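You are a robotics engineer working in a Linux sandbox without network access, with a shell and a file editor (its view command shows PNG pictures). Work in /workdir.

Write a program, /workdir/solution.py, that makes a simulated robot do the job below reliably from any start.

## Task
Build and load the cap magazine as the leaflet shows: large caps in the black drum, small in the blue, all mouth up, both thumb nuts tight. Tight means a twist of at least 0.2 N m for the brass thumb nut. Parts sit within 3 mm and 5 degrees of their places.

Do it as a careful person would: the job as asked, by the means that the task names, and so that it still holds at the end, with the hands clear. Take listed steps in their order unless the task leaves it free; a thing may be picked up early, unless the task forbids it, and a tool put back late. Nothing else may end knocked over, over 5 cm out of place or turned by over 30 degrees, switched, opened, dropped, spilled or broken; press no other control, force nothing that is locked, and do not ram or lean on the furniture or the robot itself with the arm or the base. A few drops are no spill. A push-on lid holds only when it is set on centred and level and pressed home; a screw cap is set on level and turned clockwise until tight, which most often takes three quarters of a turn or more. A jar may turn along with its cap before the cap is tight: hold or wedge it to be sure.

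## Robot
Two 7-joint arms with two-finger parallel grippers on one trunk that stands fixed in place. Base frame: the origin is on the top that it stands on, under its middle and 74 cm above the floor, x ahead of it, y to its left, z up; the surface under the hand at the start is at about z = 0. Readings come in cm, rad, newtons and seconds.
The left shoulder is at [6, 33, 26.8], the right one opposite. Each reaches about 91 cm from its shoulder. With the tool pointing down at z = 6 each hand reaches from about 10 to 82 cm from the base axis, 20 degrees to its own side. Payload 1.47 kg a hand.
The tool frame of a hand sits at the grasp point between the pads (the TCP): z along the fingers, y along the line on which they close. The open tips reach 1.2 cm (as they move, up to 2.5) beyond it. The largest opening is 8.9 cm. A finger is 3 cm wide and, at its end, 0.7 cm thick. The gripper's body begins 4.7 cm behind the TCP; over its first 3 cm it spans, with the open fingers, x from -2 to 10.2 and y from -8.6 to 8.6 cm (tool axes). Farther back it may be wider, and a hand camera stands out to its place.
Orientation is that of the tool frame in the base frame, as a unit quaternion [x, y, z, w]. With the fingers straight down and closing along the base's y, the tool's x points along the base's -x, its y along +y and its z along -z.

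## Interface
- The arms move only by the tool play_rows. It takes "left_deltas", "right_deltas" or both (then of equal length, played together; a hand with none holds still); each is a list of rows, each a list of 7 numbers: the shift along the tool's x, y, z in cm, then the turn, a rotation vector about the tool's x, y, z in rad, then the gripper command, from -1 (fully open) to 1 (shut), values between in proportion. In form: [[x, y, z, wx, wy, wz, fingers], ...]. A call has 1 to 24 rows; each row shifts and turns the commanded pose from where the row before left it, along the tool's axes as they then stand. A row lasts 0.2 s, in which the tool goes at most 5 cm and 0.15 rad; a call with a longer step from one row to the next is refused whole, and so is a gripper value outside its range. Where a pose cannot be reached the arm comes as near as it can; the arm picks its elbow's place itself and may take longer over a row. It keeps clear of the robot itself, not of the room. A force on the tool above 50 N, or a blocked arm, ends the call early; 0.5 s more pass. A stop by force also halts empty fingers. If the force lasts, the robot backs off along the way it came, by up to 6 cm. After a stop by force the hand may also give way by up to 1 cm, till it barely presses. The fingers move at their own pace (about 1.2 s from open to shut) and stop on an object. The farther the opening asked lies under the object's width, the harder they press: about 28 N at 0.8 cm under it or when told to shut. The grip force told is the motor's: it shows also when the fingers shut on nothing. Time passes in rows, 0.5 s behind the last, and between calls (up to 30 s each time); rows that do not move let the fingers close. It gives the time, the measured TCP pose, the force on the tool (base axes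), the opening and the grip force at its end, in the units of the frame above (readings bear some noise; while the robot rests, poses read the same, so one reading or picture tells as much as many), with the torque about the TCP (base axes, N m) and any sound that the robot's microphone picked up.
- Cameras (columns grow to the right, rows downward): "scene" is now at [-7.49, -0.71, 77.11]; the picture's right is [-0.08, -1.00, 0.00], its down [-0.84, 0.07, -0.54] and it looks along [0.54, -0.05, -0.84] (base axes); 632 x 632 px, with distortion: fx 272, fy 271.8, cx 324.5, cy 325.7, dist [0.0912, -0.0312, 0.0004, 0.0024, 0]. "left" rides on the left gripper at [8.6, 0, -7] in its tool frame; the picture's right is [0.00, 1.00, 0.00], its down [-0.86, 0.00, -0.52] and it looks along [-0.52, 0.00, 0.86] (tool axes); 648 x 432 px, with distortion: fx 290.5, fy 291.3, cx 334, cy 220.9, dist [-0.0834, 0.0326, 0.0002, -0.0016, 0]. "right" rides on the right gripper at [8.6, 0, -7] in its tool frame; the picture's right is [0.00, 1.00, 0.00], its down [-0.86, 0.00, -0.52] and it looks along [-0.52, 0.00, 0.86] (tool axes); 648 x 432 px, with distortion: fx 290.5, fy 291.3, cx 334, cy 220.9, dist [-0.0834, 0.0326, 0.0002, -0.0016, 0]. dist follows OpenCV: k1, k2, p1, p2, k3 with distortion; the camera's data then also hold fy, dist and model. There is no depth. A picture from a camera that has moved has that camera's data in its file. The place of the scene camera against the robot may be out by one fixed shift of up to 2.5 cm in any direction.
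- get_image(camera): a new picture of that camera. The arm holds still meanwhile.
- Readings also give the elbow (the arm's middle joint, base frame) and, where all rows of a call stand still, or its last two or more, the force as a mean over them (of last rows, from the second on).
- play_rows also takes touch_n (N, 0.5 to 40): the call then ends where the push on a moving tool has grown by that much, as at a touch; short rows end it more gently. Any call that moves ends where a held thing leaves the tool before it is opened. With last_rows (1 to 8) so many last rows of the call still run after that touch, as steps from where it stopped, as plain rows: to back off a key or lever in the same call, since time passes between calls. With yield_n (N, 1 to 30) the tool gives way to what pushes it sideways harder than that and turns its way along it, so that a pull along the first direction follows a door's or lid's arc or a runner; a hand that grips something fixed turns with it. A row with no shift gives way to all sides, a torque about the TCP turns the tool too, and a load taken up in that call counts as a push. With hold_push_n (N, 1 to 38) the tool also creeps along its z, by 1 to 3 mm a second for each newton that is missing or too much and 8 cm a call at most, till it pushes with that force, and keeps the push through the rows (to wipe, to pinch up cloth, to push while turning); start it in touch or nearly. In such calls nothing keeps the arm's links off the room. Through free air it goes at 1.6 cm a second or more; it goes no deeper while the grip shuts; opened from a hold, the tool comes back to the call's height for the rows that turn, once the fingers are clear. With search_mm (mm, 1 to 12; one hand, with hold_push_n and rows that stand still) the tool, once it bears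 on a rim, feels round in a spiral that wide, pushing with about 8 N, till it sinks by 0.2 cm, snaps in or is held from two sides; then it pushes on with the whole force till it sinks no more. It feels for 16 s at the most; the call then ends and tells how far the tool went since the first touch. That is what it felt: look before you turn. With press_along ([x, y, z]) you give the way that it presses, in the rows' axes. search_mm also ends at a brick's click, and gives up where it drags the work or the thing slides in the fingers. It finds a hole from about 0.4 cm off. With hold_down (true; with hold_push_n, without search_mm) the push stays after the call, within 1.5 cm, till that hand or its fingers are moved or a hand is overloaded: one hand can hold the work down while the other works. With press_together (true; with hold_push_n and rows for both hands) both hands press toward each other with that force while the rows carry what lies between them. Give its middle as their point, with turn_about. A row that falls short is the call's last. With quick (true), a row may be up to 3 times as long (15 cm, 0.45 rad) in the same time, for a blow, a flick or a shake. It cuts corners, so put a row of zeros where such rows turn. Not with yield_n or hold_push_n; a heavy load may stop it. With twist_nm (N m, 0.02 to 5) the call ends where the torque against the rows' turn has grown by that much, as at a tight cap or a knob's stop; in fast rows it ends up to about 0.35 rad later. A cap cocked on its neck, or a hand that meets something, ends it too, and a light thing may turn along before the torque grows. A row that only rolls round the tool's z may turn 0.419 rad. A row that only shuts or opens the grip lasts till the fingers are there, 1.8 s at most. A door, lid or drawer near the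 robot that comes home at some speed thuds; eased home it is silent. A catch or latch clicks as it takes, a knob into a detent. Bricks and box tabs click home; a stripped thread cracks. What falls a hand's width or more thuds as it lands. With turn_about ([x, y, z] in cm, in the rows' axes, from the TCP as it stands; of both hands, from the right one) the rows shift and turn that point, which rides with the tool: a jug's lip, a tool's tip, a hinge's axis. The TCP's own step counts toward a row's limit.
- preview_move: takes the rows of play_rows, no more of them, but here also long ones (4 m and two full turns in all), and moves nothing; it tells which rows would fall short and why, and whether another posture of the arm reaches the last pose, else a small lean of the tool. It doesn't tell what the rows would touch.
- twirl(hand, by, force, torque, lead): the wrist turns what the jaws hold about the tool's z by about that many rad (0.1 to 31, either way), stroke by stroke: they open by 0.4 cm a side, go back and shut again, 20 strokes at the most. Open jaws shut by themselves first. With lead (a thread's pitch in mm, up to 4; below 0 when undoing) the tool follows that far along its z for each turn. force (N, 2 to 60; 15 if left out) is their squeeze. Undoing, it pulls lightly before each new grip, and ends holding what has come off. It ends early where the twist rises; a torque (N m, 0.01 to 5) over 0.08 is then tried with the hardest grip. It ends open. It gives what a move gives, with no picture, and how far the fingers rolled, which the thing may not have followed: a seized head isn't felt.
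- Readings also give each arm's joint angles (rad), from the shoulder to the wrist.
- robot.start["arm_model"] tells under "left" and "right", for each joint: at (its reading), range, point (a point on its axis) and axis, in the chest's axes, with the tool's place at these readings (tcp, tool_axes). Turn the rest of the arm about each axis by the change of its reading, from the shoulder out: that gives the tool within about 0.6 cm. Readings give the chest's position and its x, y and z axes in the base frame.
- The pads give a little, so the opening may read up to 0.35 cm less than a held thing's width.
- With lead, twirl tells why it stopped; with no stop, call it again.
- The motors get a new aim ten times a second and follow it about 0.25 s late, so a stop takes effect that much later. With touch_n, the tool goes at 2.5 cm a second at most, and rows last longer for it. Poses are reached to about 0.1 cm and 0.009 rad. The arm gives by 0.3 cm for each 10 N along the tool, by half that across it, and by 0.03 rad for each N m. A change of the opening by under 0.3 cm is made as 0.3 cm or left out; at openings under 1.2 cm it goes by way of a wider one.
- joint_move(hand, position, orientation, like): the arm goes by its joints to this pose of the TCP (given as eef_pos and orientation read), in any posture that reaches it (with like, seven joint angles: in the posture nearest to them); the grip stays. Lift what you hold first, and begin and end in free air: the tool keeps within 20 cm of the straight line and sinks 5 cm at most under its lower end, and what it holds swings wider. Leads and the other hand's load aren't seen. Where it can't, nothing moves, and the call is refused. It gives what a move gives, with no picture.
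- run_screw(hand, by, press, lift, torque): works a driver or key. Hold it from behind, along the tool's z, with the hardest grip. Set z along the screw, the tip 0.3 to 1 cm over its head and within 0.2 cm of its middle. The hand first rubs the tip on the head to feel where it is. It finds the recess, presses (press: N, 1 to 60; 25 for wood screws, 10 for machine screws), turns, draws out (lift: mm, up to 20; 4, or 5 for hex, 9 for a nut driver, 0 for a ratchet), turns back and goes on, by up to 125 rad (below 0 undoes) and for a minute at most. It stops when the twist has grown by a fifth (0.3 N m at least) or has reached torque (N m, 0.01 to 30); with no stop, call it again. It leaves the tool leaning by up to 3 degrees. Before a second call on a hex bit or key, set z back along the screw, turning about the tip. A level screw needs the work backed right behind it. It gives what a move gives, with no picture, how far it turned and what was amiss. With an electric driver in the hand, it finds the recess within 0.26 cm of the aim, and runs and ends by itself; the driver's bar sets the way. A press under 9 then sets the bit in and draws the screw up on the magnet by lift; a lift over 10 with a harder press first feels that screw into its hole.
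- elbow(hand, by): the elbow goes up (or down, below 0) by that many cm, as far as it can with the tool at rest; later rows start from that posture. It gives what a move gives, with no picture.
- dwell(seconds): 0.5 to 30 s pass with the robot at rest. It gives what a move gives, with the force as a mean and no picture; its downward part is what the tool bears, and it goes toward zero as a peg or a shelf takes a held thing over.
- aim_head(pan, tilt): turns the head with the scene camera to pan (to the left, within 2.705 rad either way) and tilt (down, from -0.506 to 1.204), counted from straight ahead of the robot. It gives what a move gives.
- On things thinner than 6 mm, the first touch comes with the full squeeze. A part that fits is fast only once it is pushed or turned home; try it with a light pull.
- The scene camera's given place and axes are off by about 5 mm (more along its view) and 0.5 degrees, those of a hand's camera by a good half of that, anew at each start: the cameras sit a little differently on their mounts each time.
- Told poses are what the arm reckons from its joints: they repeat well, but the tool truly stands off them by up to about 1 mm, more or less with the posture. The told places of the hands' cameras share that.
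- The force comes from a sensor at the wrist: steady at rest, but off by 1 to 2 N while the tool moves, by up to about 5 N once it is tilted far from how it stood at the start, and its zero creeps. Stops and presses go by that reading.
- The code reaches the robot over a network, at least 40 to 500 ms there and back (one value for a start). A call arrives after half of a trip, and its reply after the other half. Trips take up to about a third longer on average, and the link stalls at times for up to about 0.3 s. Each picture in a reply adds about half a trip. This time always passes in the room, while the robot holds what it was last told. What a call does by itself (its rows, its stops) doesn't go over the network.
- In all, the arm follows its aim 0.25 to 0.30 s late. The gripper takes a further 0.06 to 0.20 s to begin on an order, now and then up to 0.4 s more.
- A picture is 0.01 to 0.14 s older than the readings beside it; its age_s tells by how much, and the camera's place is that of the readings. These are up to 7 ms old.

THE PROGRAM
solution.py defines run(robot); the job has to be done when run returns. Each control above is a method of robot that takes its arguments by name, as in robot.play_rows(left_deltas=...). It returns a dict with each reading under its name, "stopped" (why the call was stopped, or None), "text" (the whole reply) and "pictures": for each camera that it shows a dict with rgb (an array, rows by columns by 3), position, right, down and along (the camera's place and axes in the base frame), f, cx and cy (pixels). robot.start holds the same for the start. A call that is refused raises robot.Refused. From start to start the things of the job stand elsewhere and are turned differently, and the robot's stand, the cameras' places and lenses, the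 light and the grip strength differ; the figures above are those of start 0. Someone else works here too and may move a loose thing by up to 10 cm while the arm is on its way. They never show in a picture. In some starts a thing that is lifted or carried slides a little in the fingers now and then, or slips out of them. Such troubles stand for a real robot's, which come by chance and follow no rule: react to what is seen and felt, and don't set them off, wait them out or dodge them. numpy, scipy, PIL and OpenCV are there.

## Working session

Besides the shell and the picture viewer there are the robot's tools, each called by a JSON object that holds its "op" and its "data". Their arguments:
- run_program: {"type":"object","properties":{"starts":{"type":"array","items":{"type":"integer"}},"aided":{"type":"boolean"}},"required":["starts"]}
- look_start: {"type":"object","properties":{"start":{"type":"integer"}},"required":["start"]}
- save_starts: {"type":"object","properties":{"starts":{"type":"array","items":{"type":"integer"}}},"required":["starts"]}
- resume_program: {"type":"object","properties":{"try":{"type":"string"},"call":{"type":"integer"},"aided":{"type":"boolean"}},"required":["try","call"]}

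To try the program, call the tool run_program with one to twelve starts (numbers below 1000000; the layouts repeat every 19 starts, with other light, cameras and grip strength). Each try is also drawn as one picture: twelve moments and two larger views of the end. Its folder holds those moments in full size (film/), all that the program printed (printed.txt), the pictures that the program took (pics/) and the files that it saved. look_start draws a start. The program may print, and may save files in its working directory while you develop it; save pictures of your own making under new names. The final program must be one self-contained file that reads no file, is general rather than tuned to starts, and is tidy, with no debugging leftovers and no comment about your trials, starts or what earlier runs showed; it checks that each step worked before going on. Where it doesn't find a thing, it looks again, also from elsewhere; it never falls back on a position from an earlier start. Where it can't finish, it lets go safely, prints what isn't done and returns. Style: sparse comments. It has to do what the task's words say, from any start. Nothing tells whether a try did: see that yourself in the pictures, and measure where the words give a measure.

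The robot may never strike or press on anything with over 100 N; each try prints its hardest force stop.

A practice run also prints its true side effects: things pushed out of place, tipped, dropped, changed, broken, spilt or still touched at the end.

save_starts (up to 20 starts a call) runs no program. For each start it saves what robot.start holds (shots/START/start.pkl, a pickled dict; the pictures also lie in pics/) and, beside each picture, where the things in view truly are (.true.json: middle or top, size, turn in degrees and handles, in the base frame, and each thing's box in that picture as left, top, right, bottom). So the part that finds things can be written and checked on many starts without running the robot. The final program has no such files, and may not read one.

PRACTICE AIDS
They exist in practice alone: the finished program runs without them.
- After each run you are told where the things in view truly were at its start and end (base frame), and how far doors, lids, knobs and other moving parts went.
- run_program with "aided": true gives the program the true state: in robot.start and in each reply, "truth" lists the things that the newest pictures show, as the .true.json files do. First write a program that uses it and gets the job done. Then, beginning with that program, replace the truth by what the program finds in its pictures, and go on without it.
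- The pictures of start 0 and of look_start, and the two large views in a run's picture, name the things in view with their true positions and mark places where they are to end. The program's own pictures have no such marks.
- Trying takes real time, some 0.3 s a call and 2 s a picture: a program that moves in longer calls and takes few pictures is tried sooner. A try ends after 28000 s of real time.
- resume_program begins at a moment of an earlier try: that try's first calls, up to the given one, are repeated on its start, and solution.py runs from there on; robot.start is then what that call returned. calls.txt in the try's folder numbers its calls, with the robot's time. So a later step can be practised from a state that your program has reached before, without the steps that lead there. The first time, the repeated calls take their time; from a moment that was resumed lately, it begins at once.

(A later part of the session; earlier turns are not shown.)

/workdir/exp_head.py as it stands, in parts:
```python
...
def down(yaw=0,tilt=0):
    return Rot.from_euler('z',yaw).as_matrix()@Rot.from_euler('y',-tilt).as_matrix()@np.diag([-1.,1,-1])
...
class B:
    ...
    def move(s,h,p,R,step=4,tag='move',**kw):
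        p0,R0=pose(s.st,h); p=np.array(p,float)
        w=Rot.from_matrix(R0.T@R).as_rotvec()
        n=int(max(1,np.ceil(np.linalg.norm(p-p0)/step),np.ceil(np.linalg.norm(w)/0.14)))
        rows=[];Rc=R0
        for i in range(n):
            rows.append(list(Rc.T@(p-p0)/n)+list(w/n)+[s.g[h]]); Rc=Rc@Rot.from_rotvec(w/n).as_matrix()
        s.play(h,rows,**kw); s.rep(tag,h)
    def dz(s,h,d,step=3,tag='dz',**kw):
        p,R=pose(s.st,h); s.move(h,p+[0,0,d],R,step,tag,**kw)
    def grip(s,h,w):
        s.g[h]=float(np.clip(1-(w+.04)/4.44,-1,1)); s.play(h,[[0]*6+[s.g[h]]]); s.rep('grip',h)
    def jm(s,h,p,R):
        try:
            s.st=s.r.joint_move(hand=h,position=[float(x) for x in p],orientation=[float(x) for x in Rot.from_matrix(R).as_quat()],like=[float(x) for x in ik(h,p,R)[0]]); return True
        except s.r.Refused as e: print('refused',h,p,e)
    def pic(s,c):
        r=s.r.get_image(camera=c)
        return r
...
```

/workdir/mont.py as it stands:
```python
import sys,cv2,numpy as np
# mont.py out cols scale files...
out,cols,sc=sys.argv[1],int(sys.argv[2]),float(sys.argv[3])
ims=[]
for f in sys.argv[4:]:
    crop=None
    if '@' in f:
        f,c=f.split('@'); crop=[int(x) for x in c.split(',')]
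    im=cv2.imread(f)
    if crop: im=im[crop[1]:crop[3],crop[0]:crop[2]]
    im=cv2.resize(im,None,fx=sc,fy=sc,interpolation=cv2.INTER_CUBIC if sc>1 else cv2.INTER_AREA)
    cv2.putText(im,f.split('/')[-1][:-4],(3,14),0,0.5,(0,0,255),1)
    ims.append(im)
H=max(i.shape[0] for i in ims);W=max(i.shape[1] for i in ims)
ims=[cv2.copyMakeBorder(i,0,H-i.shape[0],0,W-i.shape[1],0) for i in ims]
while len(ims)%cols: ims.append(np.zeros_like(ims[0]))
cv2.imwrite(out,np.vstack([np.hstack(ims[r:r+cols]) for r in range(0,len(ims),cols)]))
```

```bash
cd /workdir; grep -E "^(move|dz|grip|INSERT|twirl|refused|   truth)" runs/006_start5/printed.txt | sed -E "s/\{.(left|right) joints.*//; s/ T \[[^]]*\]//; s/ +/ /g; s/\{'left_mean.*//; s/\(left hand\)|\(right hand\)//; s/: the force on the tool changed.*/ TOUCH/" | cut -c1-170 | head -110; ls runs/006_start5/pics/*.png | xargs -n1 basename | tr '\n' ' '
```

```text
grip left [41.16, 21.12, 31.27] t 1.9 w 2.21 gf 0.0 F [0.0, -0.2, -0.2] 
grip left [40.02, 4.01, 24.01] t 24.0 w 8.87 gf 0.0 F [0.2, 0.0, 0.1] 
refused left [8, 14, 26] it found no way there; nothing moved
grip left [49.63, 14.68, 10.97] t 30.6 w 3.84 gf 0.1 F [-0.1, 0.1, 0.1] 
move left [49.61, 14.7, 8.11] t 31.4 w 3.84 gf 0.0 F [0.2, 0.0, -0.1] 
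move left [49.54, 14.71, 3.98] t 33.7 w 3.84 gf 0.1 F [0.0, -0.1, 0.3] 
grip left [49.54, 14.72, 3.98] t 35.6 w 2.55 gf 27.5 F [0.0, 0.1, 0.3] 
dz left [49.57, 14.72, 7.01] t 36.6 w 2.55 gf 27.6 F [-0.2, -0.4, -1.3] 
dz left [49.61, 14.7, 12.57] t 37.9 w 1.77 gf 0.0 F [0.0, 0.0, 0.0] stopped in row 2 : the held thing left the tool; the commanded pose is now the measured one 
move left [34.92, 2.49, 10.25] t 41.5 w 1.77 gf 0.2 F [-0.3, 0.1, 0.0] 
move left [35.03, 2.61, 10.15] t 42.3 w 1.77 gf 0.1 F [-0.1, 0.1, -0.1] 
INSERT left [35.02, 2.58, 4.88] t 45.5 w 1.77 gf 0.0 F [-0.2, -0.1, 0.1] 
grip left [35.02, 2.58, 4.88] t 46.7 w 3.47 gf 0.0 F [-0.2, -0.1, 0.3] 
dz left [35.01, 2.61, 9.84] t 47.7 w 3.47 gf 0.0 F [0.0, 0.1, -0.3] 
dz left [35.02, 2.6, 11.93] t 48.7 w 3.47 gf 0.0 F [-0.3, -0.3, 0.1] 
grip left [26.5, 1.4, 11.03] t 52.5 w 2.89 gf 0.0 F [0.0, -0.1, -0.1] 
move left [26.51, 1.39, 7.77] t 53.3 w 2.89 gf 0.1 F [0.1, 0.0, 0.2] 
move left [26.53, 1.36, 3.78] t 55.6 w 2.89 gf 0.0 F [0.1, 0.1, 0.1] 
grip left [26.54, 1.37, 3.79] t 56.9 w 1.56 gf 20.2 F [0.0, 0.0, 0.0] 
dz left [26.5, 1.4, 6.85] t 57.7 w 1.56 gf 20.4 F [-0.2, -0.2, 0.1] 
dz left [26.5, 1.4, 12.35] t 59.0 w 1.56 gf 20.5 F [-0.1, -0.1, 0.0] 
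move left [35.01, -0.98, 7.48] t 62.6 w 1.56 gf 20.6 F [0.0, -0.3, 0.5] 
move left [34.98, -0.93, 7.41] t 63.4 w 1.56 gf 21.0 F [0.3, -0.1, -0.2] 
 truth large weld cap [35.1, -0.9, 4.6] 95.0 1 [3.6, 5.7]
INSERT left [35.05, -1.02, 5.17] t 65.8 w 1.56 gf 20.4 F [0.0, -0.1, 0.6] stopped in row 7  TOUCH
grip left [35.04, -1.02, 5.16] t 66.7 w 2.48 gf 0.0 F [0.0, -0.1, -0.1] 
dz left [35.0, -0.97, 10.11] t 67.7 w 2.48 gf 0.0 F [0.4, 0.0, -0.1] 
 truth large weld cap [35.1, -0.9, 2.4] 94.0 0 [1.4, 3.4]
dz left [35.0, -0.98, 12.14] t 68.6 w 2.48 gf 0.1 F [-0.2, 0.1, 0.1] 
grip right [52.67, -27.07, 10.94] t 74.0 w 3.84 gf 0.1 F [-0.3, 0.7, 0.3] 
move right [52.74, -27.17, 8.12] t 74.8 w 3.84 gf 0.0 F [-0.7, 0.6, 0.8] 
move right [52.65, -27.09, 4.03] t 77.1 w 3.84 gf 0.1 F [-0.1, 0.3, 0.4] 
grip right [52.67, -27.11, 4.03] t 79.0 w 2.58 gf 27.6 F [-1.2, 0.4, 2.2] 
dz right [52.68, -27.12, 7.05] t 79.9 w 2.58 gf 27.4 F [-0.5, 0.4, -1.1] 
dz right [52.68, -27.09, 12.55] t 81.3 w 1.73 gf 0.1 F [-0.1, 0.1, 0.5] stopped in row 2 : the held thing left the tool; the commanded pose is now the measured one 
move right [35.04, -8.66, 10.12] t 84.0 w 1.73 gf 0.1 F [-0.1, 0.6, 0.4] 
move right [35.0, -8.51, 10.1] t 84.7 w 1.73 gf 0.0 F [-0.5, 0.4, 0.5] 
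INSERT right [35.06, -8.51, 4.94] t 88.0 w 1.73 gf 0.1 F [-0.7, 0.5, 0.5] 
grip right [35.06, -8.51, 4.94] t 89.2 w 3.4 gf 0.2 F [-0.9, 0.5, 0.6] 
dz right [35.02, -8.64, 9.91] t 90.2 w 3.4 gf 0.0 F [-0.6, 0.6, 0.3] 
dz right [35.0, -8.59, 11.88] t 91.0 w 3.4 gf 0.0 F [-0.4, 0.2, 0.1] 
grip right [21.53, -22.1, 10.97] t 93.8 w 2.52 gf 0.1 F [-0.9, 0.2, 0.4] 
move right [21.47, -22.09, 7.67] t 95.6 w 2.52 gf 0.1 F [-0.2, -0.1, 0.6] 
move right [21.45, -22.11, 3.76] t 97.8 w 2.48 gf 0.0 F [-0.3, 0.0, 0.4] 
grip right [21.46, -22.11, 3.76] t 99.0 w 1.22 gf 21.5 F [-0.3, -0.1, 0.4] 
dz right [21.4, -22.12, 6.75] t 99.8 w 1.22 gf 21.0 F [-0.7, -0.1, 0.3] 
dz right [21.4, -22.16, 12.26] t 100.9 w 1.22 gf 21.5 F [0.2, 0.0, 0.4] 
move right [34.96, -12.23, 7.32] t 104.5 w 1.22 gf 21.6 F [-0.4, -0.2, 0.3] 
move right [35.01, -12.19, 7.29] t 105.4 w 1.22 gf 21.5 F [-0.1, 0.1, -0.2] 
 truth small weld cap [35.0, -12.1, 4.4] -59.0 1 [3.5, 5.2]
INSERT right [35.05, -12.14, 5.15] t 107.5 w 1.22 gf 21.9 F [-0.4, 0.3, 1.2] stopped in row 6  TOUCH
grip right [35.05, -12.14, 5.14] t 108.6 w 2.21 gf 0.1 F [-0.5, 0.4, 0.6] 
dz right [34.98, -12.26, 10.14] t 109.6 w 2.21 gf 0.0 F [-0.2, 0.1, 0.2] 
 truth small weld cap [35.1, -12.1, 2.2] -59.0 0 [1.4, 3.0]
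dz right [35.02, -12.2, 12.15] t 110.5 w 2.21 gf 0.1 F [-0.6, 0.1, 0.4] 
grip left [50.5, -4.07, 10.98] t 117.1 w 3.67 gf 0.0 F [-0.5, 0.2, 0.2] 
move left [50.56, -4.12, 8.24] t 117.9 w 3.67 gf 0.1 F [-0.4, 0.4, 0.0] 
move left [50.4, -4.12, 4.17] t 120.2 w 3.67 gf 0.0 F [-0.1, 0.3, 0.0] 
grip left [50.4, -4.11, 4.17] t 122.1 w 2.41 gf 28.0 F [-0.2, 0.4, -0.1] 
dz left [50.38, -4.09, 7.23] t 123.0 w 2.41 gf 27.3 F [0.0, 0.3, -0.8] 
dz left [50.46, -4.1, 12.79] t 124.3 w 2.41 gf 27.3 F [-0.2, -0.2, -1.2] 
move left [35.01, -3.02, 10.39] t 126.4 w 2.41 gf 27.4 F [-0.6, 0.0, -1.3] 
move left [34.98, -2.98, 10.42] t 127.2 w 2.41 gf 27.5 F [-0.4, 0.0, -1.1] 
 truth large weld cap [35.1, -0.9, 2.4] 94.0 0 [1.4, 3.4]
 truth clear cover [35.1, -3.0, 7.8] -90.0 0 [6.2, 9.4]
INSERT left [34.97, -3.0, 8.24] t 129.4 w 2.41 gf 27.0 F [-0.4, 0.2, -0.3] stopped in row 7  TOUCH
grip left [34.97, -3.01, 8.23] t 130.6 w 3.33 gf 0.0 F [-0.2, 0.2, 0.4] 
dz left [34.99, -2.95, 13.27] t 131.7 w 3.33 gf 0.1 F [-0.3, -0.2, 0.1] 
 truth large weld cap [35.1, -0.9, 2.4] 94.0 0 [1.4, 3.4]
 truth clear cover [35.0, -3.0, 5.6] -90.0 0 [4.1, 7.2]
dz left [34.92, -2.95, 15.21] t 132.6 w 3.33 gf 0.0 F [-0.1, 0.1, 0.1] 
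grip left [40.85, 14.57, 11.01] t 135.6 w 3.91 gf 0.1 F [-0.2, -0.4, 0.0] 
move left [40.74, 14.64, 7.49] t 136.5 w 3.91 gf 0.1 F [-0.5, 0.0, 0.0] 
move left [40.79, 14.6, 3.49] t 138.8 w 3.91 gf 0.0 F [-0.3, -0.1, 0.1] 
grip left [40.79, 14.6, 3.5] t 140.2 w 2.75 gf 24.0 F [-0.2, 0.0, 0.3] 
dz left [40.74, 14.63, 6.49] t 141.0 w 2.75 gf 24.6 F [-0.4, 0.0, -0.8] 
dz left [40.76, 14.64, 11.93] t 142.0 w 2.75 gf 24.1 F [-0.2, 0.1, -0.5] 
move left [35.04, 2.65, 9.85] t 144.1 w 2.75 gf 24.2 F [-0.3, -0.1, -0.5] 
move left [35.04, 2.56, 9.76] t 144.9 w 2.75 gf 24.8 F [-0.4, 0.2, -0.5] 
 truth large weld cap [35.1, -0.9, 2.4] 94.0 0 [1.4, 3.4]
 truth brass thumb nut [35.1, 2.5, 7.2] -137.0 1 [6.3, 8.1]
INSERT left [34.96, 2.63, 8.84] t 146.4 w 2.75 gf 24.0 F [-0.7, 0.3, 0.9] stopped in row 4  TOUCH
twirl left [34.91, 2.59, 8.47] t 209.2 w 4.15 gf 0.0 F [-0.5, 0.1, 0.3] {'fingers rolled': 17.628, 'strokes': 7}
 truth large weld cap [35.1, -0.9, 2.4] 94.0 0 [1.4, 3.4]
 truth brass thumb nut [35.0, 2.6, 5.9] -67.0 0 [5.0, 6.8]
twirl left [34.93, 2.59, 8.28] t 271.3 w 4.15 gf 0.2 F [-0.3, 0.3, 0.2] {'fingers rolled': 15.708, 'strokes': 6}
 truth large weld cap [35.1, -0.9, 2.4] 94.0 0 [1.4, 3.4]
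 truth brass thumb nut [35.0, 2.6, 5.5] 112.0 0 [4.6, 6.4]
twirl left [34.98, 2.54, 8.21] t 305.9 w 4.15 gf 0.1 F [-0.4, -0.1, -0.1] the twist at the wrist rose to the torque asked for {'fingers rolled': 4.73, 'strokes': 4}
 truth large weld cap [35.1, -0.9, 2.4] 94.0 0 [1.4, 3.4]
 truth brass thumb nut [35.0, 2.6, 5.5] -160.0 0 [4.6, 6.4]
dz left [34.89, 2.56, 13.17] t 306.9 w 1.84 gf 0.0 F [-0.2, 0.6, -0.2] 
 truth large weld cap [35.1, -0.9, 2.4] 94.0 0 [1.4, 3.4]
000_left.png 000_right.png 000_scene.png 007_right.png 009_right.png 012_right.png 017_left.png 019_left.png 024_left.png 029_left.png 035_left.png 040_left.png 046_left.png 051_left.png 057_left.png 061_left.png 069_right.png 074_right.png 079_right.png 084_right.png 090_right.png 095_right.png 101_right.png 105_right.png 113_left.png 117_left.png 123_left.png 128_left.png 133_left.png 138_left.png 143_left.png 148_left.png 151_left.png 154_left.png 156_left.png 
```

```bash
cd /workdir; P=runs/006_start5/pics; python3 mont.py tmp/a.png 3 1 $P/007_right.png $P/009_right.png $P/012_right.png $P/017_left.png $P/024_left.png $P/029_left.png $P/074_right.png $P/046_left.png $P/051_left.png $P/117_left.png $P/123_left.png $P/143_left.png; grep -n "held thing" -B3 -A3 runs/006_start5/calls.txt | head
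```

```text
(no output)
```

View /workdir/tmp/a.png

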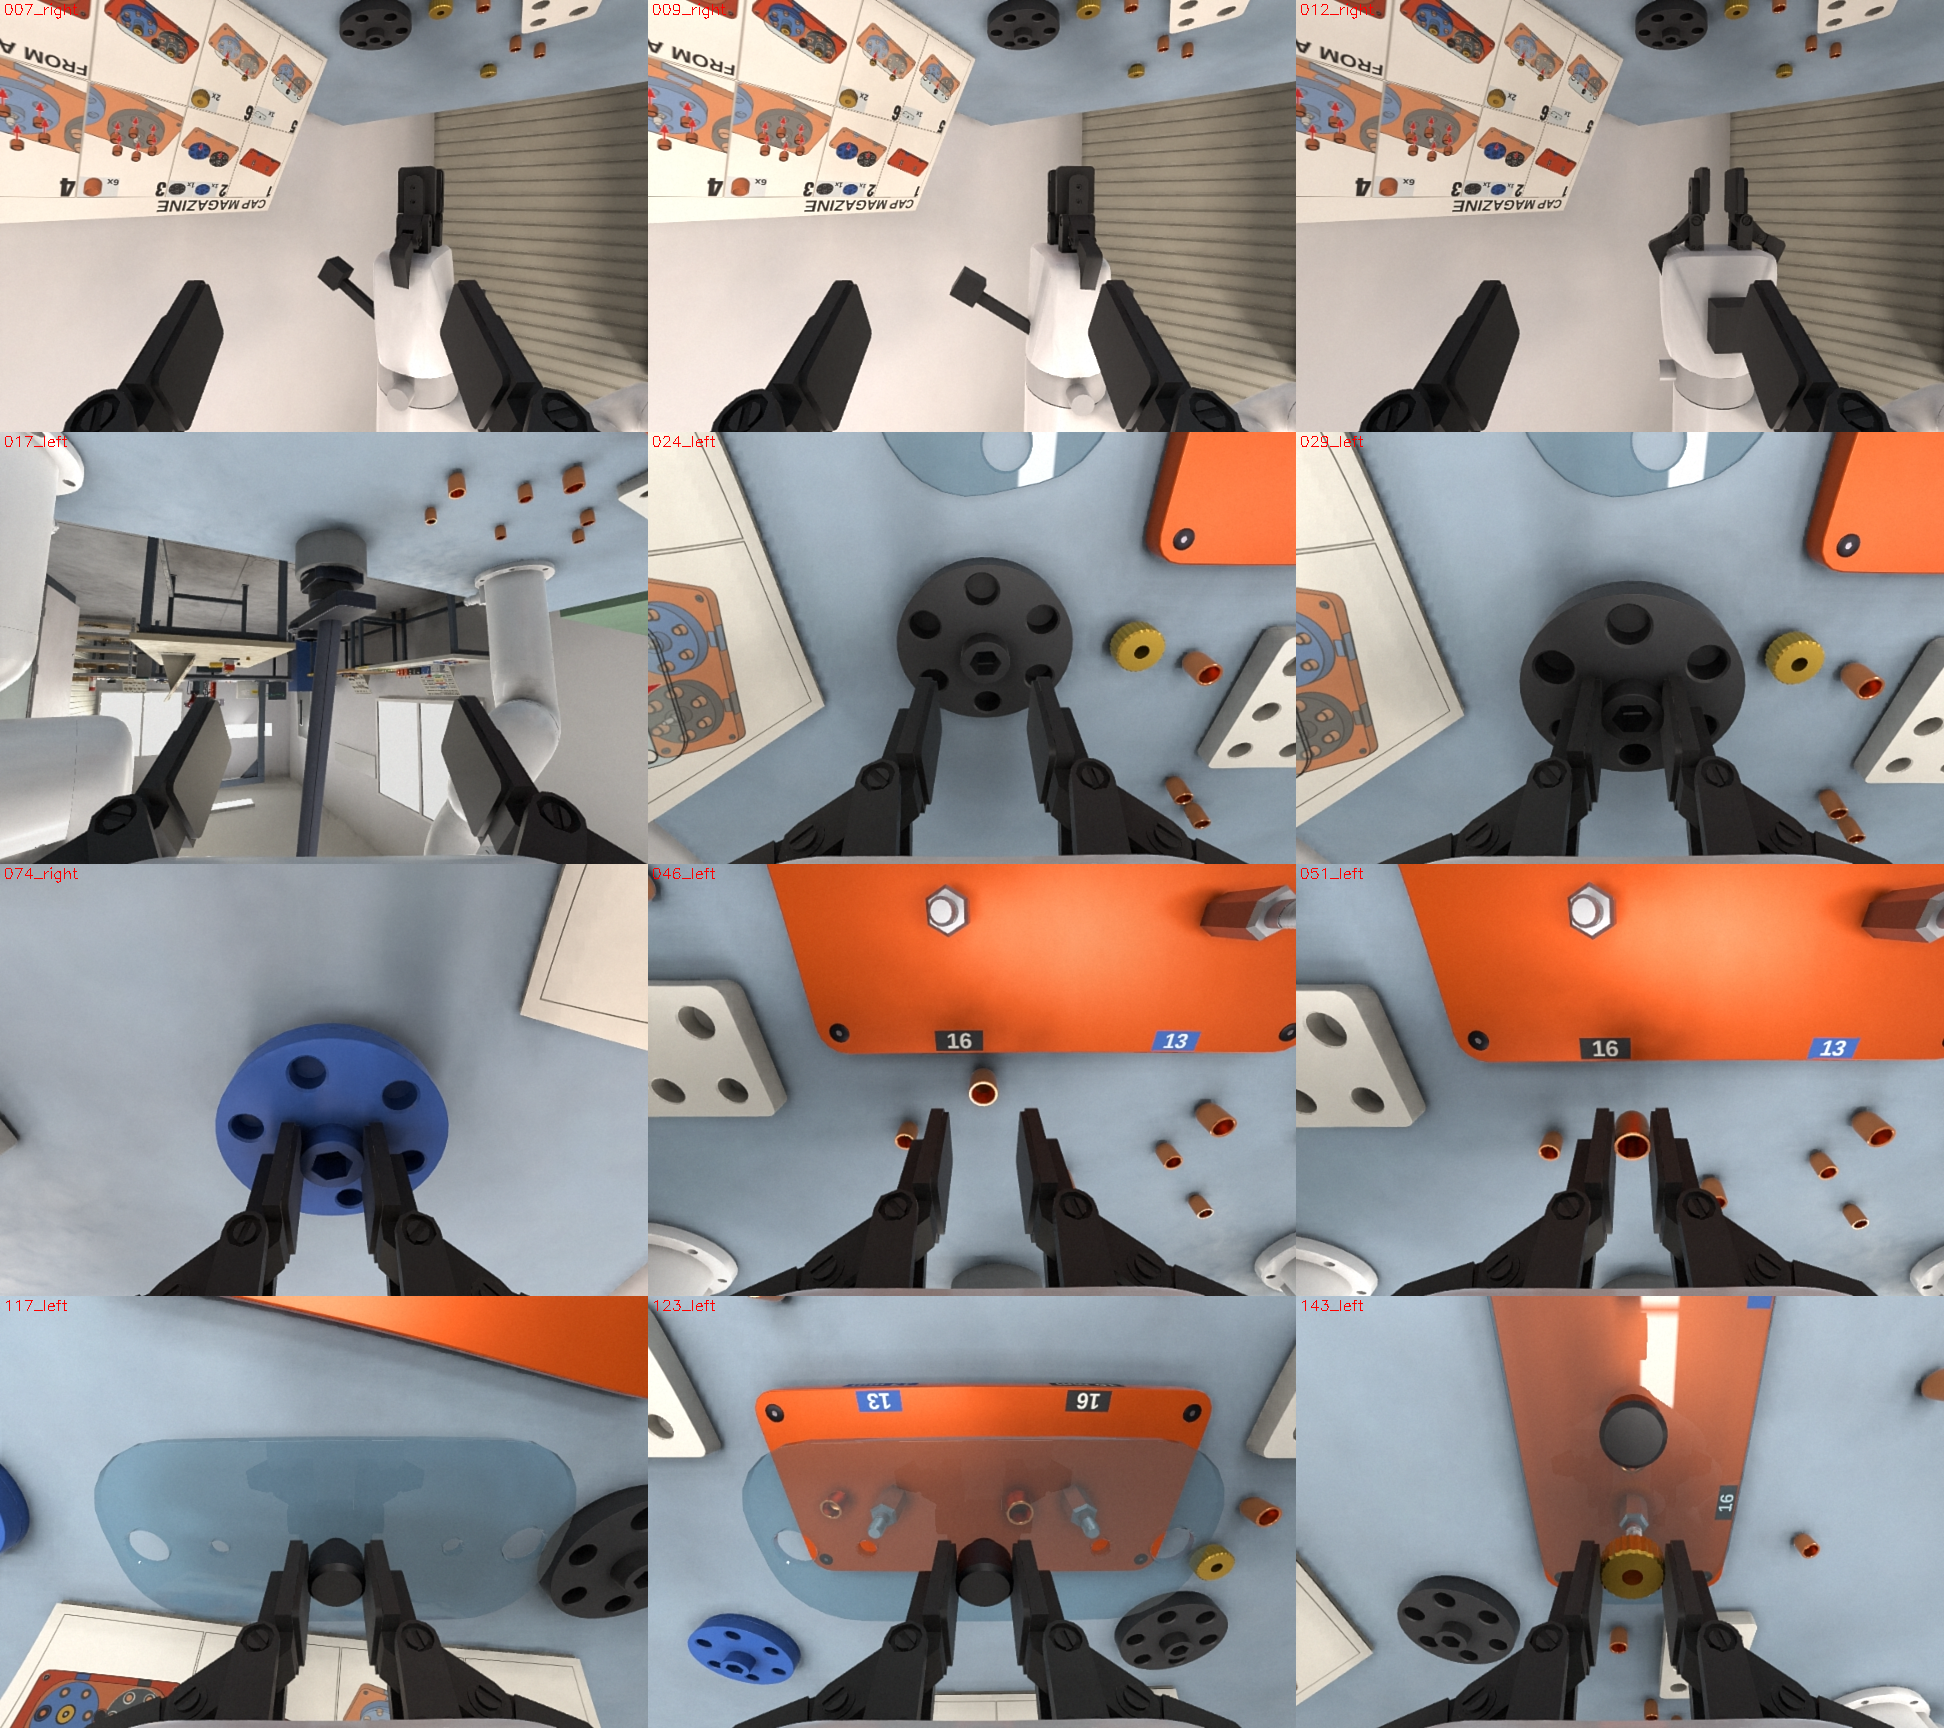

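```bash
cd /workdir
cp exp_head.py solution.py; cat >> solution.py <<'EOF'
def run(robot):
    b=B(robot); L,Rr='left','right'
    b.jm(Rr,[35,-45,25],down(-2))
    def where():
        return [t for t in b.pic(L)['truth'] if t['name']=='black drum'][0]
    t=[t for t in robot.start['truth'] if t['name']=='black drum'][0]
    for k,step in enumerate((2.8,2.8,1.0,4.5)):
        p=t['centre']; b.jm(L,[p[0],p[1],9],down(1.57)); b.grip(L,3.8)
        b.move(L,[p[0],p[1],4.0],down(1.57),touch_n=4)
        b.grip(L,1.7); b.dz(L,3); t=where(); print('   T',t['foot_top_z'],t['tilt'])
        b.dz(L,5.5,step); t=where(); print('   T',t['foot_top_z'],t['tilt'])
        if not b.st['stopped']:
            b.move(L,[p[0]-10,p[1],12.5],down(2.5)); b.move(L,[p[0],p[1],12.5],down(1.57))
            t=where(); print('   T',t['foot_top_z'],t['tilt'])
            b.dz(L,-7); b.dz(L,-2,touch_n=4)
        b.grip(L,3.8); b.dz(L,5); t=where()
EOF
```

```text
(no output)
```

{"op": "run_program", "data": {"starts": [5,24,3,10], "aided": true}}

```text
start 5: the program ran to its end; ended at 73 s after 65 calls; force stops 0; side effects: none; picture: runs/007_start5/film.png
truly, at the start (base frame, cm): black drum middle [49.6, 14.7, 1.3], turned 93.0 degrees; large weld cap middle [36.3, 16.1, 1.0], turned 28.0 degrees; large weld cap middle [33.0, 28.7, 1.0], turned -63.0 degrees; large weld cap middle [26.5, 1.4, 1.0], turned -176.0 degrees; large weld cap middle [29.7, 32.8, 1.0], turned 15.0 degrees; large weld cap middle [23.9, -13.2, 1.0], turned 81.0 degrees; large weld cap middle [18.3, -4.2, 1.0], turned -144.0 degrees; blue drum middle [52.7, -27.1, 1.3], turned 104.0 degrees; small weld cap middle [22.8, 6.2, 0.8], turned 137.0 degrees; small weld cap middle [21.5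, -22.1, 0.8], turned -112.0 degrees; small weld cap middle [19.0, -26.0, 0.8], turned 160.0 degrees; clear cover middle [50.5, -4.1, 1.6], turned -79.0 degrees; brass thumb nut middle [37.3, 37.3, 0.9], turned -74.0 degrees; brass thumb nut middle [40.8, 14.6, 0.9], turned -137.0 degrees; large cap holder middle [28.5, 19.5, 0.8], turned -90.0 degrees; small cap holder middle [28.5, -25.5, 0.7], turned -90.0 degrees
truly, at the end (base frame, cm): black drum middle [50.0, 14.7, 1.3], turned 93.0 degrees; large weld cap middle [36.3, 16.1, 1.0], turned 28.0 degrees; large weld cap middle [33.0, 28.7, 1.0], turned -63.0 degrees; large weld cap middle [26.5, 1.4, 1.0], turned -176.0 degrees; large weld cap middle [29.7, 32.8, 1.0], turned 15.0 degrees; large weld cap middle [23.9, -13.2, 1.0], turned 81.0 degrees; large weld cap middle [18.3, -4.2, 1.0], turned -144.0 degrees; blue drum middle [52.7, -27.1, 1.3], turned 104.0 degrees; small weld cap middle [19.0, -26.0, 0.8], turned 160.0 degrees; clear cover middle [50.5, -4.1, 1.6], turned -79.0 degrees; brass thumb nut middle [37.3, 37.3, 0.9], turned -74.0 degrees; brass thumb nut middle [40.8, 14.6, 0.9], turned -137.0 degrees; large cap holder middle [28.5, 19.5, 0.8], turned -90.0 degrees; leaflet middle [70.7, -1.3, 13.3], turned -89.0 degrees; small cap holder middle [28.5, -25.5, 0.7], turned -90.0 degrees
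rce on the tool changed by as much as was asked; the commanded pose now lies on the row's line, as far along as the tool got {"left joints allow a turn about the tool's z of": [2.618, -4.887]}
grip left [49.93, 14.74, 4.02] t 55.3 w 3.84 gf 0.0 F [-0.2, -0.2, 0.2] T [0.03, -0.03, 0.01]  {"left joints allow a turn about the tool's z of": [2.618, -4.887]}
dz left [49.92, 14.74, 8.94] t 56.3 w 3.84 gf 0.1 F [-0.4, 0.2, -0.3] T [-0.02, -0.03, 0.0]  {"left joints allow a turn about the tool's z of": [1.92, -4.363]}
grip left [49.96, 14.6, 8.98] t 58.0 w 3.84 gf 0.0 F [-0.2, 0.0, 0.1] T [0.0, -0.01, 0.0]  {"left joints allow a turn about the tool's z of": [1.92, -4.363]}
move left [50.02, 14.57, 4.04] t 60.6 w 3.84 gf 0.1 F [0.2, 0.3, 0.2] T [-0.04, 0.03, 0.01]  {"left joints allow a turn about the tool's z of": [2.618, -4.887]}
grip left [50.04, 14.56, 4.04] t 62.0 w 2.55 gf 22.3 F [0.5, 0.1, 0.3] T [-0.07, 0.03, 0.02]  {"left joints allow a turn about the tool's z of": [2.618, -4.887]}
dz left [50.0, 14.69, 6.97] t 62.9 w 2.55 gf 22.3 F [-0.2, -0.4, -0.9] T [0.05, -0.02, 0.0]  {"left joints allow a turn about the tool's z of": [2.618, -4.887]}
   T [3.0, 5.6] 0
dz left [50.03, 14.62, 12.51] t 64.2 w 2.55 gf 22.3 F [0.2, -0.2, -1.5] T [0.03, 0.04, 0.0]  {"left joints allow a turn about the tool's z of": [1.92, -4.363]}
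   T [8.5, 11.1] 0
move left [40.05, 14.6, 12.51] t 66.2 w 2.55 gf 22.9 F [-0.3, -0.2, -1.0] T [0.03, -0.03, 0.0]  {"left joints allow a turn about the tool's z of": [2.967, -3.142]}
move left [49.99, 14.6, 12.55] t 68.2 w 2.55 gf 22.1 F [-0.2, 0.3, -1.6] T [-0.04, -0.02, 0.0]  {"left joints allow a turn about the tool's z of": [1.92, -4.363]}
   T [8.5, 11.2] 0
dz left [49.98, 14.6, 5.52] t 69.5 w 2.55 gf 21.7 F [0.2, 0.0, -1.2] T [0.0, 0.05, 0.01]  {"left joints allow a turn about the tool's z of": [2.618, -4.887]}
dz left [49.94, 14.59, 4.01] t 71.1 w 2.55 gf 21.9 F [-0.2, -0.1, -0.8] T [0.02, -0.03, 0.01] stopped in row 1 (left hand): the force on the tool changed by as much as was asked; the commanded pose now lies on the row's line, as far along as the tool got {"left joints allow a turn about the tool's z of": [2.618, -4.887]}
grip left [49.93, 14.59, 4.0] t 72.3 w 3.84 gf 0.1 F [-0.4, 0.0, 0.1] T [0.0, -0.06, 0.01]  {"left joints allow a turn about the tool's z of": [2.618, -4.887]}
dz left [49.97, 14.62, 9.03] t 73.2 w 3.84 gf 0.2 F [0.0, -0.5, -0.1] T [0.07, 0.01, 0.0]  {"left joints allow a turn about the tool's z of": [1.92, -4.363]}

start 24: the program ran to its end; ended at 77 s after 65 calls; force stops 0; side effects: none; picture: runs/007_start24/film.png
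truly, at the start (base frame, cm): black drum middle [49.6, 14.7, 1.3], turned 93.0 degrees; large weld cap middle [36.3, 16.1, 1.0], turned 28.0 degrees; large weld cap middle [33.0, 28.7, 1.0], turned -63.0 degrees; large weld cap middle [26.5, 1.4, 1.0], turned -176.0 degrees; large weld cap middle [29.7, 32.8, 1.0], turned 15.0 degrees; large weld cap middle [23.9, -13.2, 1.0], turned 81.0 degrees; large weld cap middle [18.3, -4.2, 1.0], turned -144.0 degrees; blue drum middle [52.7, -27.1, 1.3], turned 104.0 degrees; small weld cap middle [22.8, 6.2, 0.8], turned 137.0 degrees; small weld cap middle [14.8, -16.2, 0.8], turned -42.0 degrees; small weld cap middle [21.5, -22.1, 0.8], turned -112.0 degrees; small weld cap middle [19.0, -26.0, 0.8], turned 160.0 degrees; clear cover middle [50.5, -4.1, 1.6], turned -79.0 degrees; brass thumb nut middle [37.3, 37.3, 0.9], turned -74.0 degrees; brass thumb nut middle [40.8, 14.6, 0.9], turned -137.0 degrees; large cap holder middle [28.5, 19.5, 0.8], turned -90.0 degrees
truly, at the end (base frame, cm): black drum middle [49.7, 14.6, 1.3], turned 92.0 degrees; large weld cap middle [36.3, 16.1, 1.0], turned 28.0 degrees; large weld cap middle [33.0, 28.7, 1.0], turned -63.0 degrees; large weld cap middle [26.5, 1.4, 1.0], turned -176.0 degrees; large weld cap middle [29.7, 32.8, 1.0], turned 15.0 degrees; large weld cap middle [23.9, -13.2, 1.0], turned 81.0 degrees; large weld cap middle [18.3, -4.2, 1.0], turned -144.0 degrees; blue drum middle [52.7, -27.1, 1.3], turned 104.0 degrees; small weld cap middle [14.8, -16.2, 0.8], turned -42.0 degrees; small weld cap middle [19.0, -26.0, 0.8], turned 160.0 degrees; clear cover middle [50.5, -4.1, 1.6], turned -79.0 degrees; brass thumb nut middle [37.3, 37.3, 0.9], turned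 -74.0 degrees; brass thumb nut middle [40.8, 14.6, 0.9], turned -137.0 degrees; large cap holder middle [28.5, 19.5, 0.8], turned -90.0 degrees; leaflet middle [70.7, -1.3, 13.3], turned -89.0 degrees; small cap holder middle [28.5, -25.5, 0.7], turned -90.0 degrees
 (left hand): the force on the tool changed by as much as was asked; the commanded pose now lies on the row's line, as far along as the tool got {"left joints allow a turn about the tool's z of": [2.618, -4.887]}
grip left [49.57, 14.7, 4.02] t 58.4 w 3.8 gf 0.0 F [0.1, -0.1, 0.5] T [0.02, 0.01, 0.0]  {"left joints allow a turn about the tool's z of": [2.618, -4.887]}
dz left [49.52, 14.7, 9.02] t 59.4 w 3.8 gf 0.0 F [0.1, -0.2, 0.2] T [0.05, 0.02, 0.0]  {"left joints allow a turn about the tool's z of": [1.92, -4.363]}
grip left [49.63, 14.59, 9.0] t 61.4 w 3.8 gf 0.0 F [0.2, -0.2, 0.2] T [0.04, 0.03, 0.0]  {"left joints allow a turn about the tool's z of": [1.92, -4.363]}
move left [49.55, 14.62, 4.02] t 64.0 w 3.8 gf 0.0 F [0.2, -0.2, 0.3] T [0.03, 0.03, 0.0]  {"left joints allow a turn about the tool's z of": [2.618, -4.887]}
grip left [49.55, 14.62, 4.02] t 65.5 w 2.56 gf 22.2 F [0.2, -0.3, 0.3] T [0.01, 0.04, -0.01]  {"left joints allow a turn about the tool's z of": [2.618, -4.887]}
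dz left [49.54, 14.63, 6.98] t 66.5 w 2.56 gf 22.5 F [0.0, -0.2, -1.1] T [0.04, 0.01, 0.0]  {"left joints allow a turn about the tool's z of": [2.618, -4.887]}
   T [3.0, 5.6] 0
dz left [49.52, 14.61, 12.49] t 67.7 w 2.56 gf 22.2 F [0.1, 0.1, -1.2] T [0.0, 0.02, 0.0]  {"left joints allow a turn about the tool's z of": [1.92, -4.189]}
   T [8.5, 11.1] 0
move left [39.65, 14.62, 12.52] t 69.9 w 2.56 gf 22.4 F [-0.1, -0.1, -1.0] T [0.03, 0.0, -0.01]  {"left joints allow a turn about the tool's z of": [2.967, -3.142]}
move left [49.67, 14.65, 12.52] t 72.0 w 2.56 gf 22.4 F [0.1, -0.2, -1.3] T [0.04, 0.01, 0.0]  {"left joints allow a turn about the tool's z of": [1.92, -4.189]}
   T [8.1, 10.7] 0
dz left [49.6, 14.59, 5.51] t 73.4 w 2.56 gf 22.4 F [0.1, 0.0, -0.9] T [0.02, 0.01, 0.0]  {"left joints allow a turn about the tool's z of": [2.618, -4.887]}
dz left [49.65, 14.59, 4.41] t 74.9 w 2.56 gf 22.9 F [0.4, -0.2, 0.3] T [0.03, -0.03, 0.02] stopped in row 1 (left hand): the force on the tool changed by as much as was asked; the commanded pose now lies on the row's line, as far along as the tool got {"left joints allow a turn about the tool's z of": [2.618, -4.887]}
grip left [49.65, 14.59, 4.41] t 76.1 w 3.83 gf 0.1 F [0.1, -0.2, 0.3] T [0.03, 0.01, 0.0]  {"left joints allow a turn about the tool's z of": [2.618, -4.887]}
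dz left [49.61, 14.59, 9.44] t 77.2 w 3.83 gf 0.0 F [0.0, 0.1, 0.1] T [0.0, 0.01, 0.0]  {"left joints allow a turn about the tool's z of": [1.92, -4.363]}

start 3: the program ran to its end; ended at 97 s after 65 calls; force stops 0; side effects: none; picture: runs/007_start3/film.png
truly, at the start (base frame, cm): black drum middle [44.0, 26.0, 1.3], turned 15.0 degrees; large weld cap middle [13.8, 4.8, 1.0], turned -55.0 degrees; large weld cap middle [46.3, 38.5, 1.0], turned -27.0 degrees; large weld cap middle [19.1, 29.7, 1.0], turned 9.0 degrees; large weld cap middle [35.3, 35.6, 1.0], turned 22.0 degrees; large weld cap middle [37.1, -18.2, 1.0], turned 89.0 degrees; large weld cap middle [21.8, -19.2, 1.0], turned -159.0 degrees; blue drum middle [48.2, -15.8, 1.3], turned 1.0 degrees; small weld cap middle [46.9, -30.1, 0.8], turned 89.0 degrees; small weld cap middle [22.8, -6.2, 0.8], turned -26.0 degrees; small weld cap middle [21.3, 2.7, 0.8], turned 46.0 degrees; small weld cap middle [11.3, -23.9, 0.8], turned 12.0 degrees; small weld cap middle [16.5, -3.9, 0.8], turned -38.0 degrees; small weld cap middle [39.8, -22.5, 0.8], turned 34.0 degrees; clear cover middle [47.1, 2.3, 1.6], turned -94.0 degrees; brass thumb nut middle [13.3, 0.0, 0.9], turned -3.0 degrees
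truly, at the end (base frame, cm): black drum middle [44.2, 25.9, 1.3], turned 10.0 degrees; large weld cap middle [13.8, 4.8, 1.0], turned -55.0 degrees; large weld cap middle [46.3, 38.5, 1.0], turned -27.0 degrees; large weld cap middle [19.1, 29.7, 1.0], turned 9.0 degrees; large weld cap middle [35.3, 35.6, 1.0], turned 22.0 degrees; large weld cap middle [37.1, -18.2, 1.0], turned 89.0 degrees; large weld cap middle [21.8, -19.2, 1.0], turned -159.0 degrees; blue drum middle [48.2, -15.8, 1.3], turned 1.0 degrees; small weld cap middle [46.9, -30.1, 0.8], turned 89.0 degrees; small weld cap middle [22.8, -6.2, 0.8], turned -26.0 degrees; small weld cap middle [21.3, 2.7, 0.8], turned 46.0 degrees; small weld cap middle [11.3, -23.9, 0.8], turned 12.0 degrees; small weld cap middle [16.5, -3.9, 0.8], turned -38.0 degrees; small weld cap middle [39.8, -22.5, 0.8], turned 34.0 degrees; clear cover middle [47.1, 2.3, 1.6], turned -94.0 degrees; brass thumb nut middle [13.3, 0.0, 0.9], turned -3.0 degrees
n the tool changed by as much as was asked; the commanded pose now lies on the row's line, as far along as the tool got {"left joints allow a turn about the tool's z of": [1.745, -4.538]}
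grip left [44.17, 25.95, 4.0] t 72.5 w 3.8 gf 0.0 F [0.1, -0.1, 0.3] T [0.0, 0.02, 0.0]  {"left joints allow a turn about the tool's z of": [1.745, -4.538]}
dz left [44.09, 25.96, 9.01] t 73.8 w 3.8 gf 0.0 F [0.1, 0.0, 0.2] T [-0.01, 0.02, -0.01]  {"left joints allow a turn about the tool's z of": [1.571, -4.363]}
grip left [44.22, 25.89, 9.02] t 76.6 w 3.8 gf 0.0 F [-0.2, -0.1, 0.2] T [-0.01, -0.03, -0.01]  {"left joints allow a turn about the tool's z of": [1.571, -4.363]}
move left [44.16, 25.86, 4.02] t 79.5 w 3.8 gf 0.2 F [0.4, 0.0, 0.1] T [0.0, 0.06, 0.01]  {"left joints allow a turn about the tool's z of": [1.745, -4.538]}
grip left [44.13, 25.87, 4.02] t 81.2 w 2.56 gf 22.6 F [0.2, 0.1, 0.8] T [-0.06, -0.03, -0.01]  {"left joints allow a turn about the tool's z of": [1.745, -4.538]}
dz left [44.14, 25.92, 6.94] t 82.3 w 2.56 gf 21.9 F [0.1, 0.1, -1.3] T [-0.01, 0.0, -0.01]  {"left joints allow a turn about the tool's z of": [1.571, -4.363]}
   T [3.0, 5.6] 0
dz left [44.14, 25.89, 12.44] t 84.1 w 2.56 gf 22.1 F [-0.1, 0.0, -1.2] T [0.0, -0.01, -0.01]  {"left joints allow a turn about the tool's z of": [1.571, -4.538]}
   T [8.5, 11.1] 0
move left [34.19, 26.02, 12.43] t 87.0 w 2.56 gf 22.3 F [0.1, 0.1, -1.3] T [-0.02, 0.02, -0.01]  {"left joints allow a turn about the tool's z of": [3.491, -4.189]}
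move left [44.23, 25.88, 12.55] t 89.3 w 2.56 gf 22.3 F [0.3, 0.0, -1.0] T [-0.02, 0.04, 0.0]  {"left joints allow a turn about the tool's z of": [1.571, -4.538]}
   T [8.5, 11.1] 0
dz left [44.27, 25.88, 5.53] t 91.3 w 2.56 gf 22.3 F [0.2, -0.3, -1.2] T [0.04, 0.01, -0.01]  {"left joints allow a turn about the tool's z of": [1.571, -4.363]}
dz left [44.29, 25.89, 4.03] t 93.3 w 2.56 gf 22.2 F [0.0, -0.1, -0.1] T [0.02, 0.0, 0.0] stopped in row 1 (left hand): the force on the tool changed by as much as was asked; the commanded pose now lies on the row's line, as far along as the tool got {"left joints allow a turn about the tool's z of": [1.745, -4.538]}
grip left [44.27, 25.89, 4.03] t 94.7 w 3.8 gf 0.0 F [0.3, 0.1, 0.1] T [-0.03, 0.04, 0.0]  {"left joints allow a turn about the tool's z of": [1.745, -4.538]}
dz left [44.25, 25.89, 9.02] t 96.0 w 3.8 gf 0.1 F [-0.1, -0.3, -0.2] T [0.03, -0.02, -0.01]  {"left joints allow a turn about the tool's z of": [1.571, -4.363]}

start 10: the program ran to its end; ended at 87 s after 65 calls; force stops 0; side effects: none; picture: runs/007_start10/film.png
truly, at the start (base frame, cm): black drum middle [51.3, 16.0, 1.3], turned 42.0 degrees; large weld cap middle [27.8, -2.9, 1.0], turned -138.0 degrees; large weld cap middle [39.4, 21.9, 1.0], turned -111.0 degrees; large weld cap middle [27.3, -9.0, 1.0], turned 30.0 degrees; large weld cap middle [20.9, 23.6, 1.0], turned -14.0 degrees; large weld cap middle [14.2, -4.3, 1.0], turned -88.0 degrees; large weld cap middle [20.3, 7.9, 1.0], turned -132.0 degrees; blue drum middle [45.9, -28.0, 1.3], turned -67.0 degrees; small weld cap middle [28.3, -42.7, 0.8], turned -136.0 degrees; small weld cap middle [22.8, -9.7, 0.8], turned -56.0 degrees; small weld cap middle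 [21.8, -5.4, 0.8], turned -121.0 degrees; clear cover middle [51.6, -5.5, 1.6], turned -85.0 degrees; brass thumb nut middle [21.5, 0.9, 0.9], turned -170.0 degrees; brass thumb nut middle [43.9, -41.5, 0.9], turned -98.0 degrees; large cap holder middle [28.5, 14.5, 0.8], turned -90.0 degrees; small cap holder middle [28.5, -30.5, 0.7], turned -90.0 degrees
truly, at the end (base frame, cm): black drum middle [51.2, 15.9, 1.3], turned 41.0 degrees; large weld cap middle [27.8, -2.9, 1.0], turned -138.0 degrees; large weld cap middle [39.4, 21.9, 1.0], turned -111.0 degrees; large weld cap middle [27.3, -9.0, 1.0], turned 30.0 degrees; large weld cap middle [20.9, 23.6, 1.0], turned -14.0 degrees; large weld cap middle [14.2, -4.3, 1.0], turned -88.0 degrees; large weld cap middle [20.3, 7.9, 1.0], turned -132.0 degrees; blue drum middle [45.9, -28.0, 1.3], turned -67.0 degrees; small weld cap middle [28.3, -42.7, 0.8], turned -136.0 degrees; small weld cap middle [12.7, -25.1, 0.8], turned 72.0 degrees; clear cover middle [51.6, -5.5, 1.6], turned -85.0 degrees; brass thumb nut middle [21.5, 0.9, 0.9], turned -170.0 degrees; brass thumb nut middle [43.9, -41.5, 0.9], turned -98.0 degrees; large cap holder middle [28.5, 14.5, 0.8], turned -90.0 degrees; small cap holder middle [28.5, -30.5, 0.7], turned -90.0 degrees; leaflet middle [71.0, -11.2, 13.3], turned -88.0 degrees
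tool changed by as much as was asked; the commanded pose now lies on the row's line, as far along as the tool got {"left joints allow a turn about the tool's z of": [2.618, -4.887]}
grip left [51.21, 16.01, 4.01] t 64.9 w 3.81 gf 0.1 F [-0.9, 0.0, 0.5] T [0.0, -0.14, 0.0]  {"left joints allow a turn about the tool's z of": [2.618, -4.887]}
dz left [51.2, 16.03, 9.02] t 66.1 w 3.81 gf 0.0 F [-0.4, 0.0, 0.2] T [-0.01, -0.05, 0.0]  {"left joints allow a turn about the tool's z of": [1.92, -4.887]}
grip left [51.17, 15.91, 9.01] t 68.3 w 3.81 gf 0.0 F [-0.5, -0.2, 0.4] T [0.03, -0.06, 0.0]  {"left joints allow a turn about the tool's z of": [1.92, -4.887]}
move left [51.22, 15.89, 3.96] t 71.1 w 3.81 gf 0.0 F [-0.8, 0.5, 0.3] T [-0.08, -0.12, 0.0]  {"left joints allow a turn about the tool's z of": [2.618, -4.887]}
grip left [51.26, 15.9, 4.04] t 72.7 w 2.59 gf 22.4 F [0.1, -0.3, 2.0] T [0.01, -0.13, -0.02]  {"left joints allow a turn about the tool's z of": [2.618, -4.887]}
dz left [51.24, 15.92, 7.01] t 73.8 w 2.59 gf 22.8 F [-0.6, 0.4, -1.0] T [-0.06, -0.08, 0.0]  {"left joints allow a turn about the tool's z of": [2.618, -4.887]}
   T [2.9, 5.6] 0
dz left [51.19, 15.93, 12.48] t 75.4 w 2.59 gf 21.7 F [-0.8, -0.4, -1.1] T [0.05, -0.12, 0.0]  {"left joints allow a turn about the tool's z of": [1.92, -4.363]}
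   T [8.5, 11.1] 0
move left [41.22, 15.81, 12.46] t 78.1 w 2.59 gf 22.5 F [-0.1, 0.2, -1.2] T [-0.05, -0.03, 0.02]  {"left joints allow a turn about the tool's z of": [2.793, -3.316]}
move left [51.29, 15.89, 12.62] t 80.3 w 2.59 gf 22.8 F [-0.3, 0.1, -0.9] T [-0.02, -0.05, 0.0]  {"left joints allow a turn about the tool's z of": [1.92, -4.363]}
   T [8.5, 11.2] 0
dz left [51.22, 15.93, 5.61] t 82.0 w 2.59 gf 22.4 F [-0.4, 0.2, -1.2] T [-0.03, -0.05, 0.01]  {"left joints allow a turn about the tool's z of": [2.618, -4.887]}
dz left [51.21, 15.92, 4.06] t 83.8 w 2.59 gf 22.8 F [-0.4, 0.1, -1.4] T [-0.02, -0.06, 0.0] stopped in row 1 (left hand): the force on the tool changed by as much as was asked; the commanded pose now lies on the row's line, as far along as the tool got {"left joints allow a turn about the tool's z of": [2.618, -4.887]}
grip left [51.23, 15.91, 4.08] t 84.9 w 3.81 gf 0.1 F [-0.3, 0.1, -0.1] T [-0.02, -0.05, 0.0]  {"left joints allow a turn about the tool's z of": [2.618, -4.887]}
dz left [51.2, 15.9, 9.0] t 86.1 w 3.81 gf 0.1 F [-0.4, 0.5, 0.1] T [-0.07, -0.06, 0.0]  {"left joints allow a turn about the tool's z of": [1.92, -4.887]}
```

```bash
cd /workdir; for d in $(ls -d runs/* | tail -4); do echo $d; grep -E "   T|left the tool" $d/printed.txt | cut -c1-75 | tr '\n' ';' | sed 's/  */ /g'; echo; done
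```

```text
runs/007_start10
 T [3.0, 5.6] 0; T [8.4, 11.1] 0; T [8.5, 11.1] 0; T [3.0, 5.6] 0; T [8.5, 11.1] 0; T [8.4, 11.1] 0; T [3.0, 5.6] 0; T [8.5, 11.1] 0; T [8.4, 11.0] 0; T [2.9, 5.6] 0; T [8.5, 11.1] 0; T [8.5, 11.2] 0;
runs/007_start24
 T [3.0, 5.6] 0; T [8.5, 11.1] 0; T [8.4, 11.1] 0; T [2.9, 5.6] 0; T [8.4, 11.1] 0; T [8.5, 11.1] 0; T [3.0, 5.6] 0; T [8.6, 11.2] 0; T [8.4, 11.1] 1; T [3.0, 5.6] 0; T [8.5, 11.1] 0; T [8.1, 10.7] 0;
runs/007_start3
 T [3.0, 5.6] 0; T [8.5, 11.1] 0; T [8.5, 11.1] 0; T [2.3, 4.9] 0; T [7.8, 10.5] 0; T [7.8, 10.5] 0; T [3.0, 5.6] 0; T [8.5, 11.1] 0; T [8.4, 11.1] 0; T [3.0, 5.6] 0; T [8.5, 11.1] 0; T [8.5, 11.1] 0;
runs/007_start5
 T [3.0, 5.6] 0; T [8.5, 11.2] 0; T [8.4, 11.1] 0; T [3.0, 5.6] 0; T [8.5, 11.2] 0; T [8.4, 11.1] 0; T [3.0, 5.6] 0; T [8.5, 11.1] 0; T [8.4, 11.1] 1; T [3.0, 5.6] 0; T [8.5, 11.1] 0; T [8.5, 11.2] 0;
```

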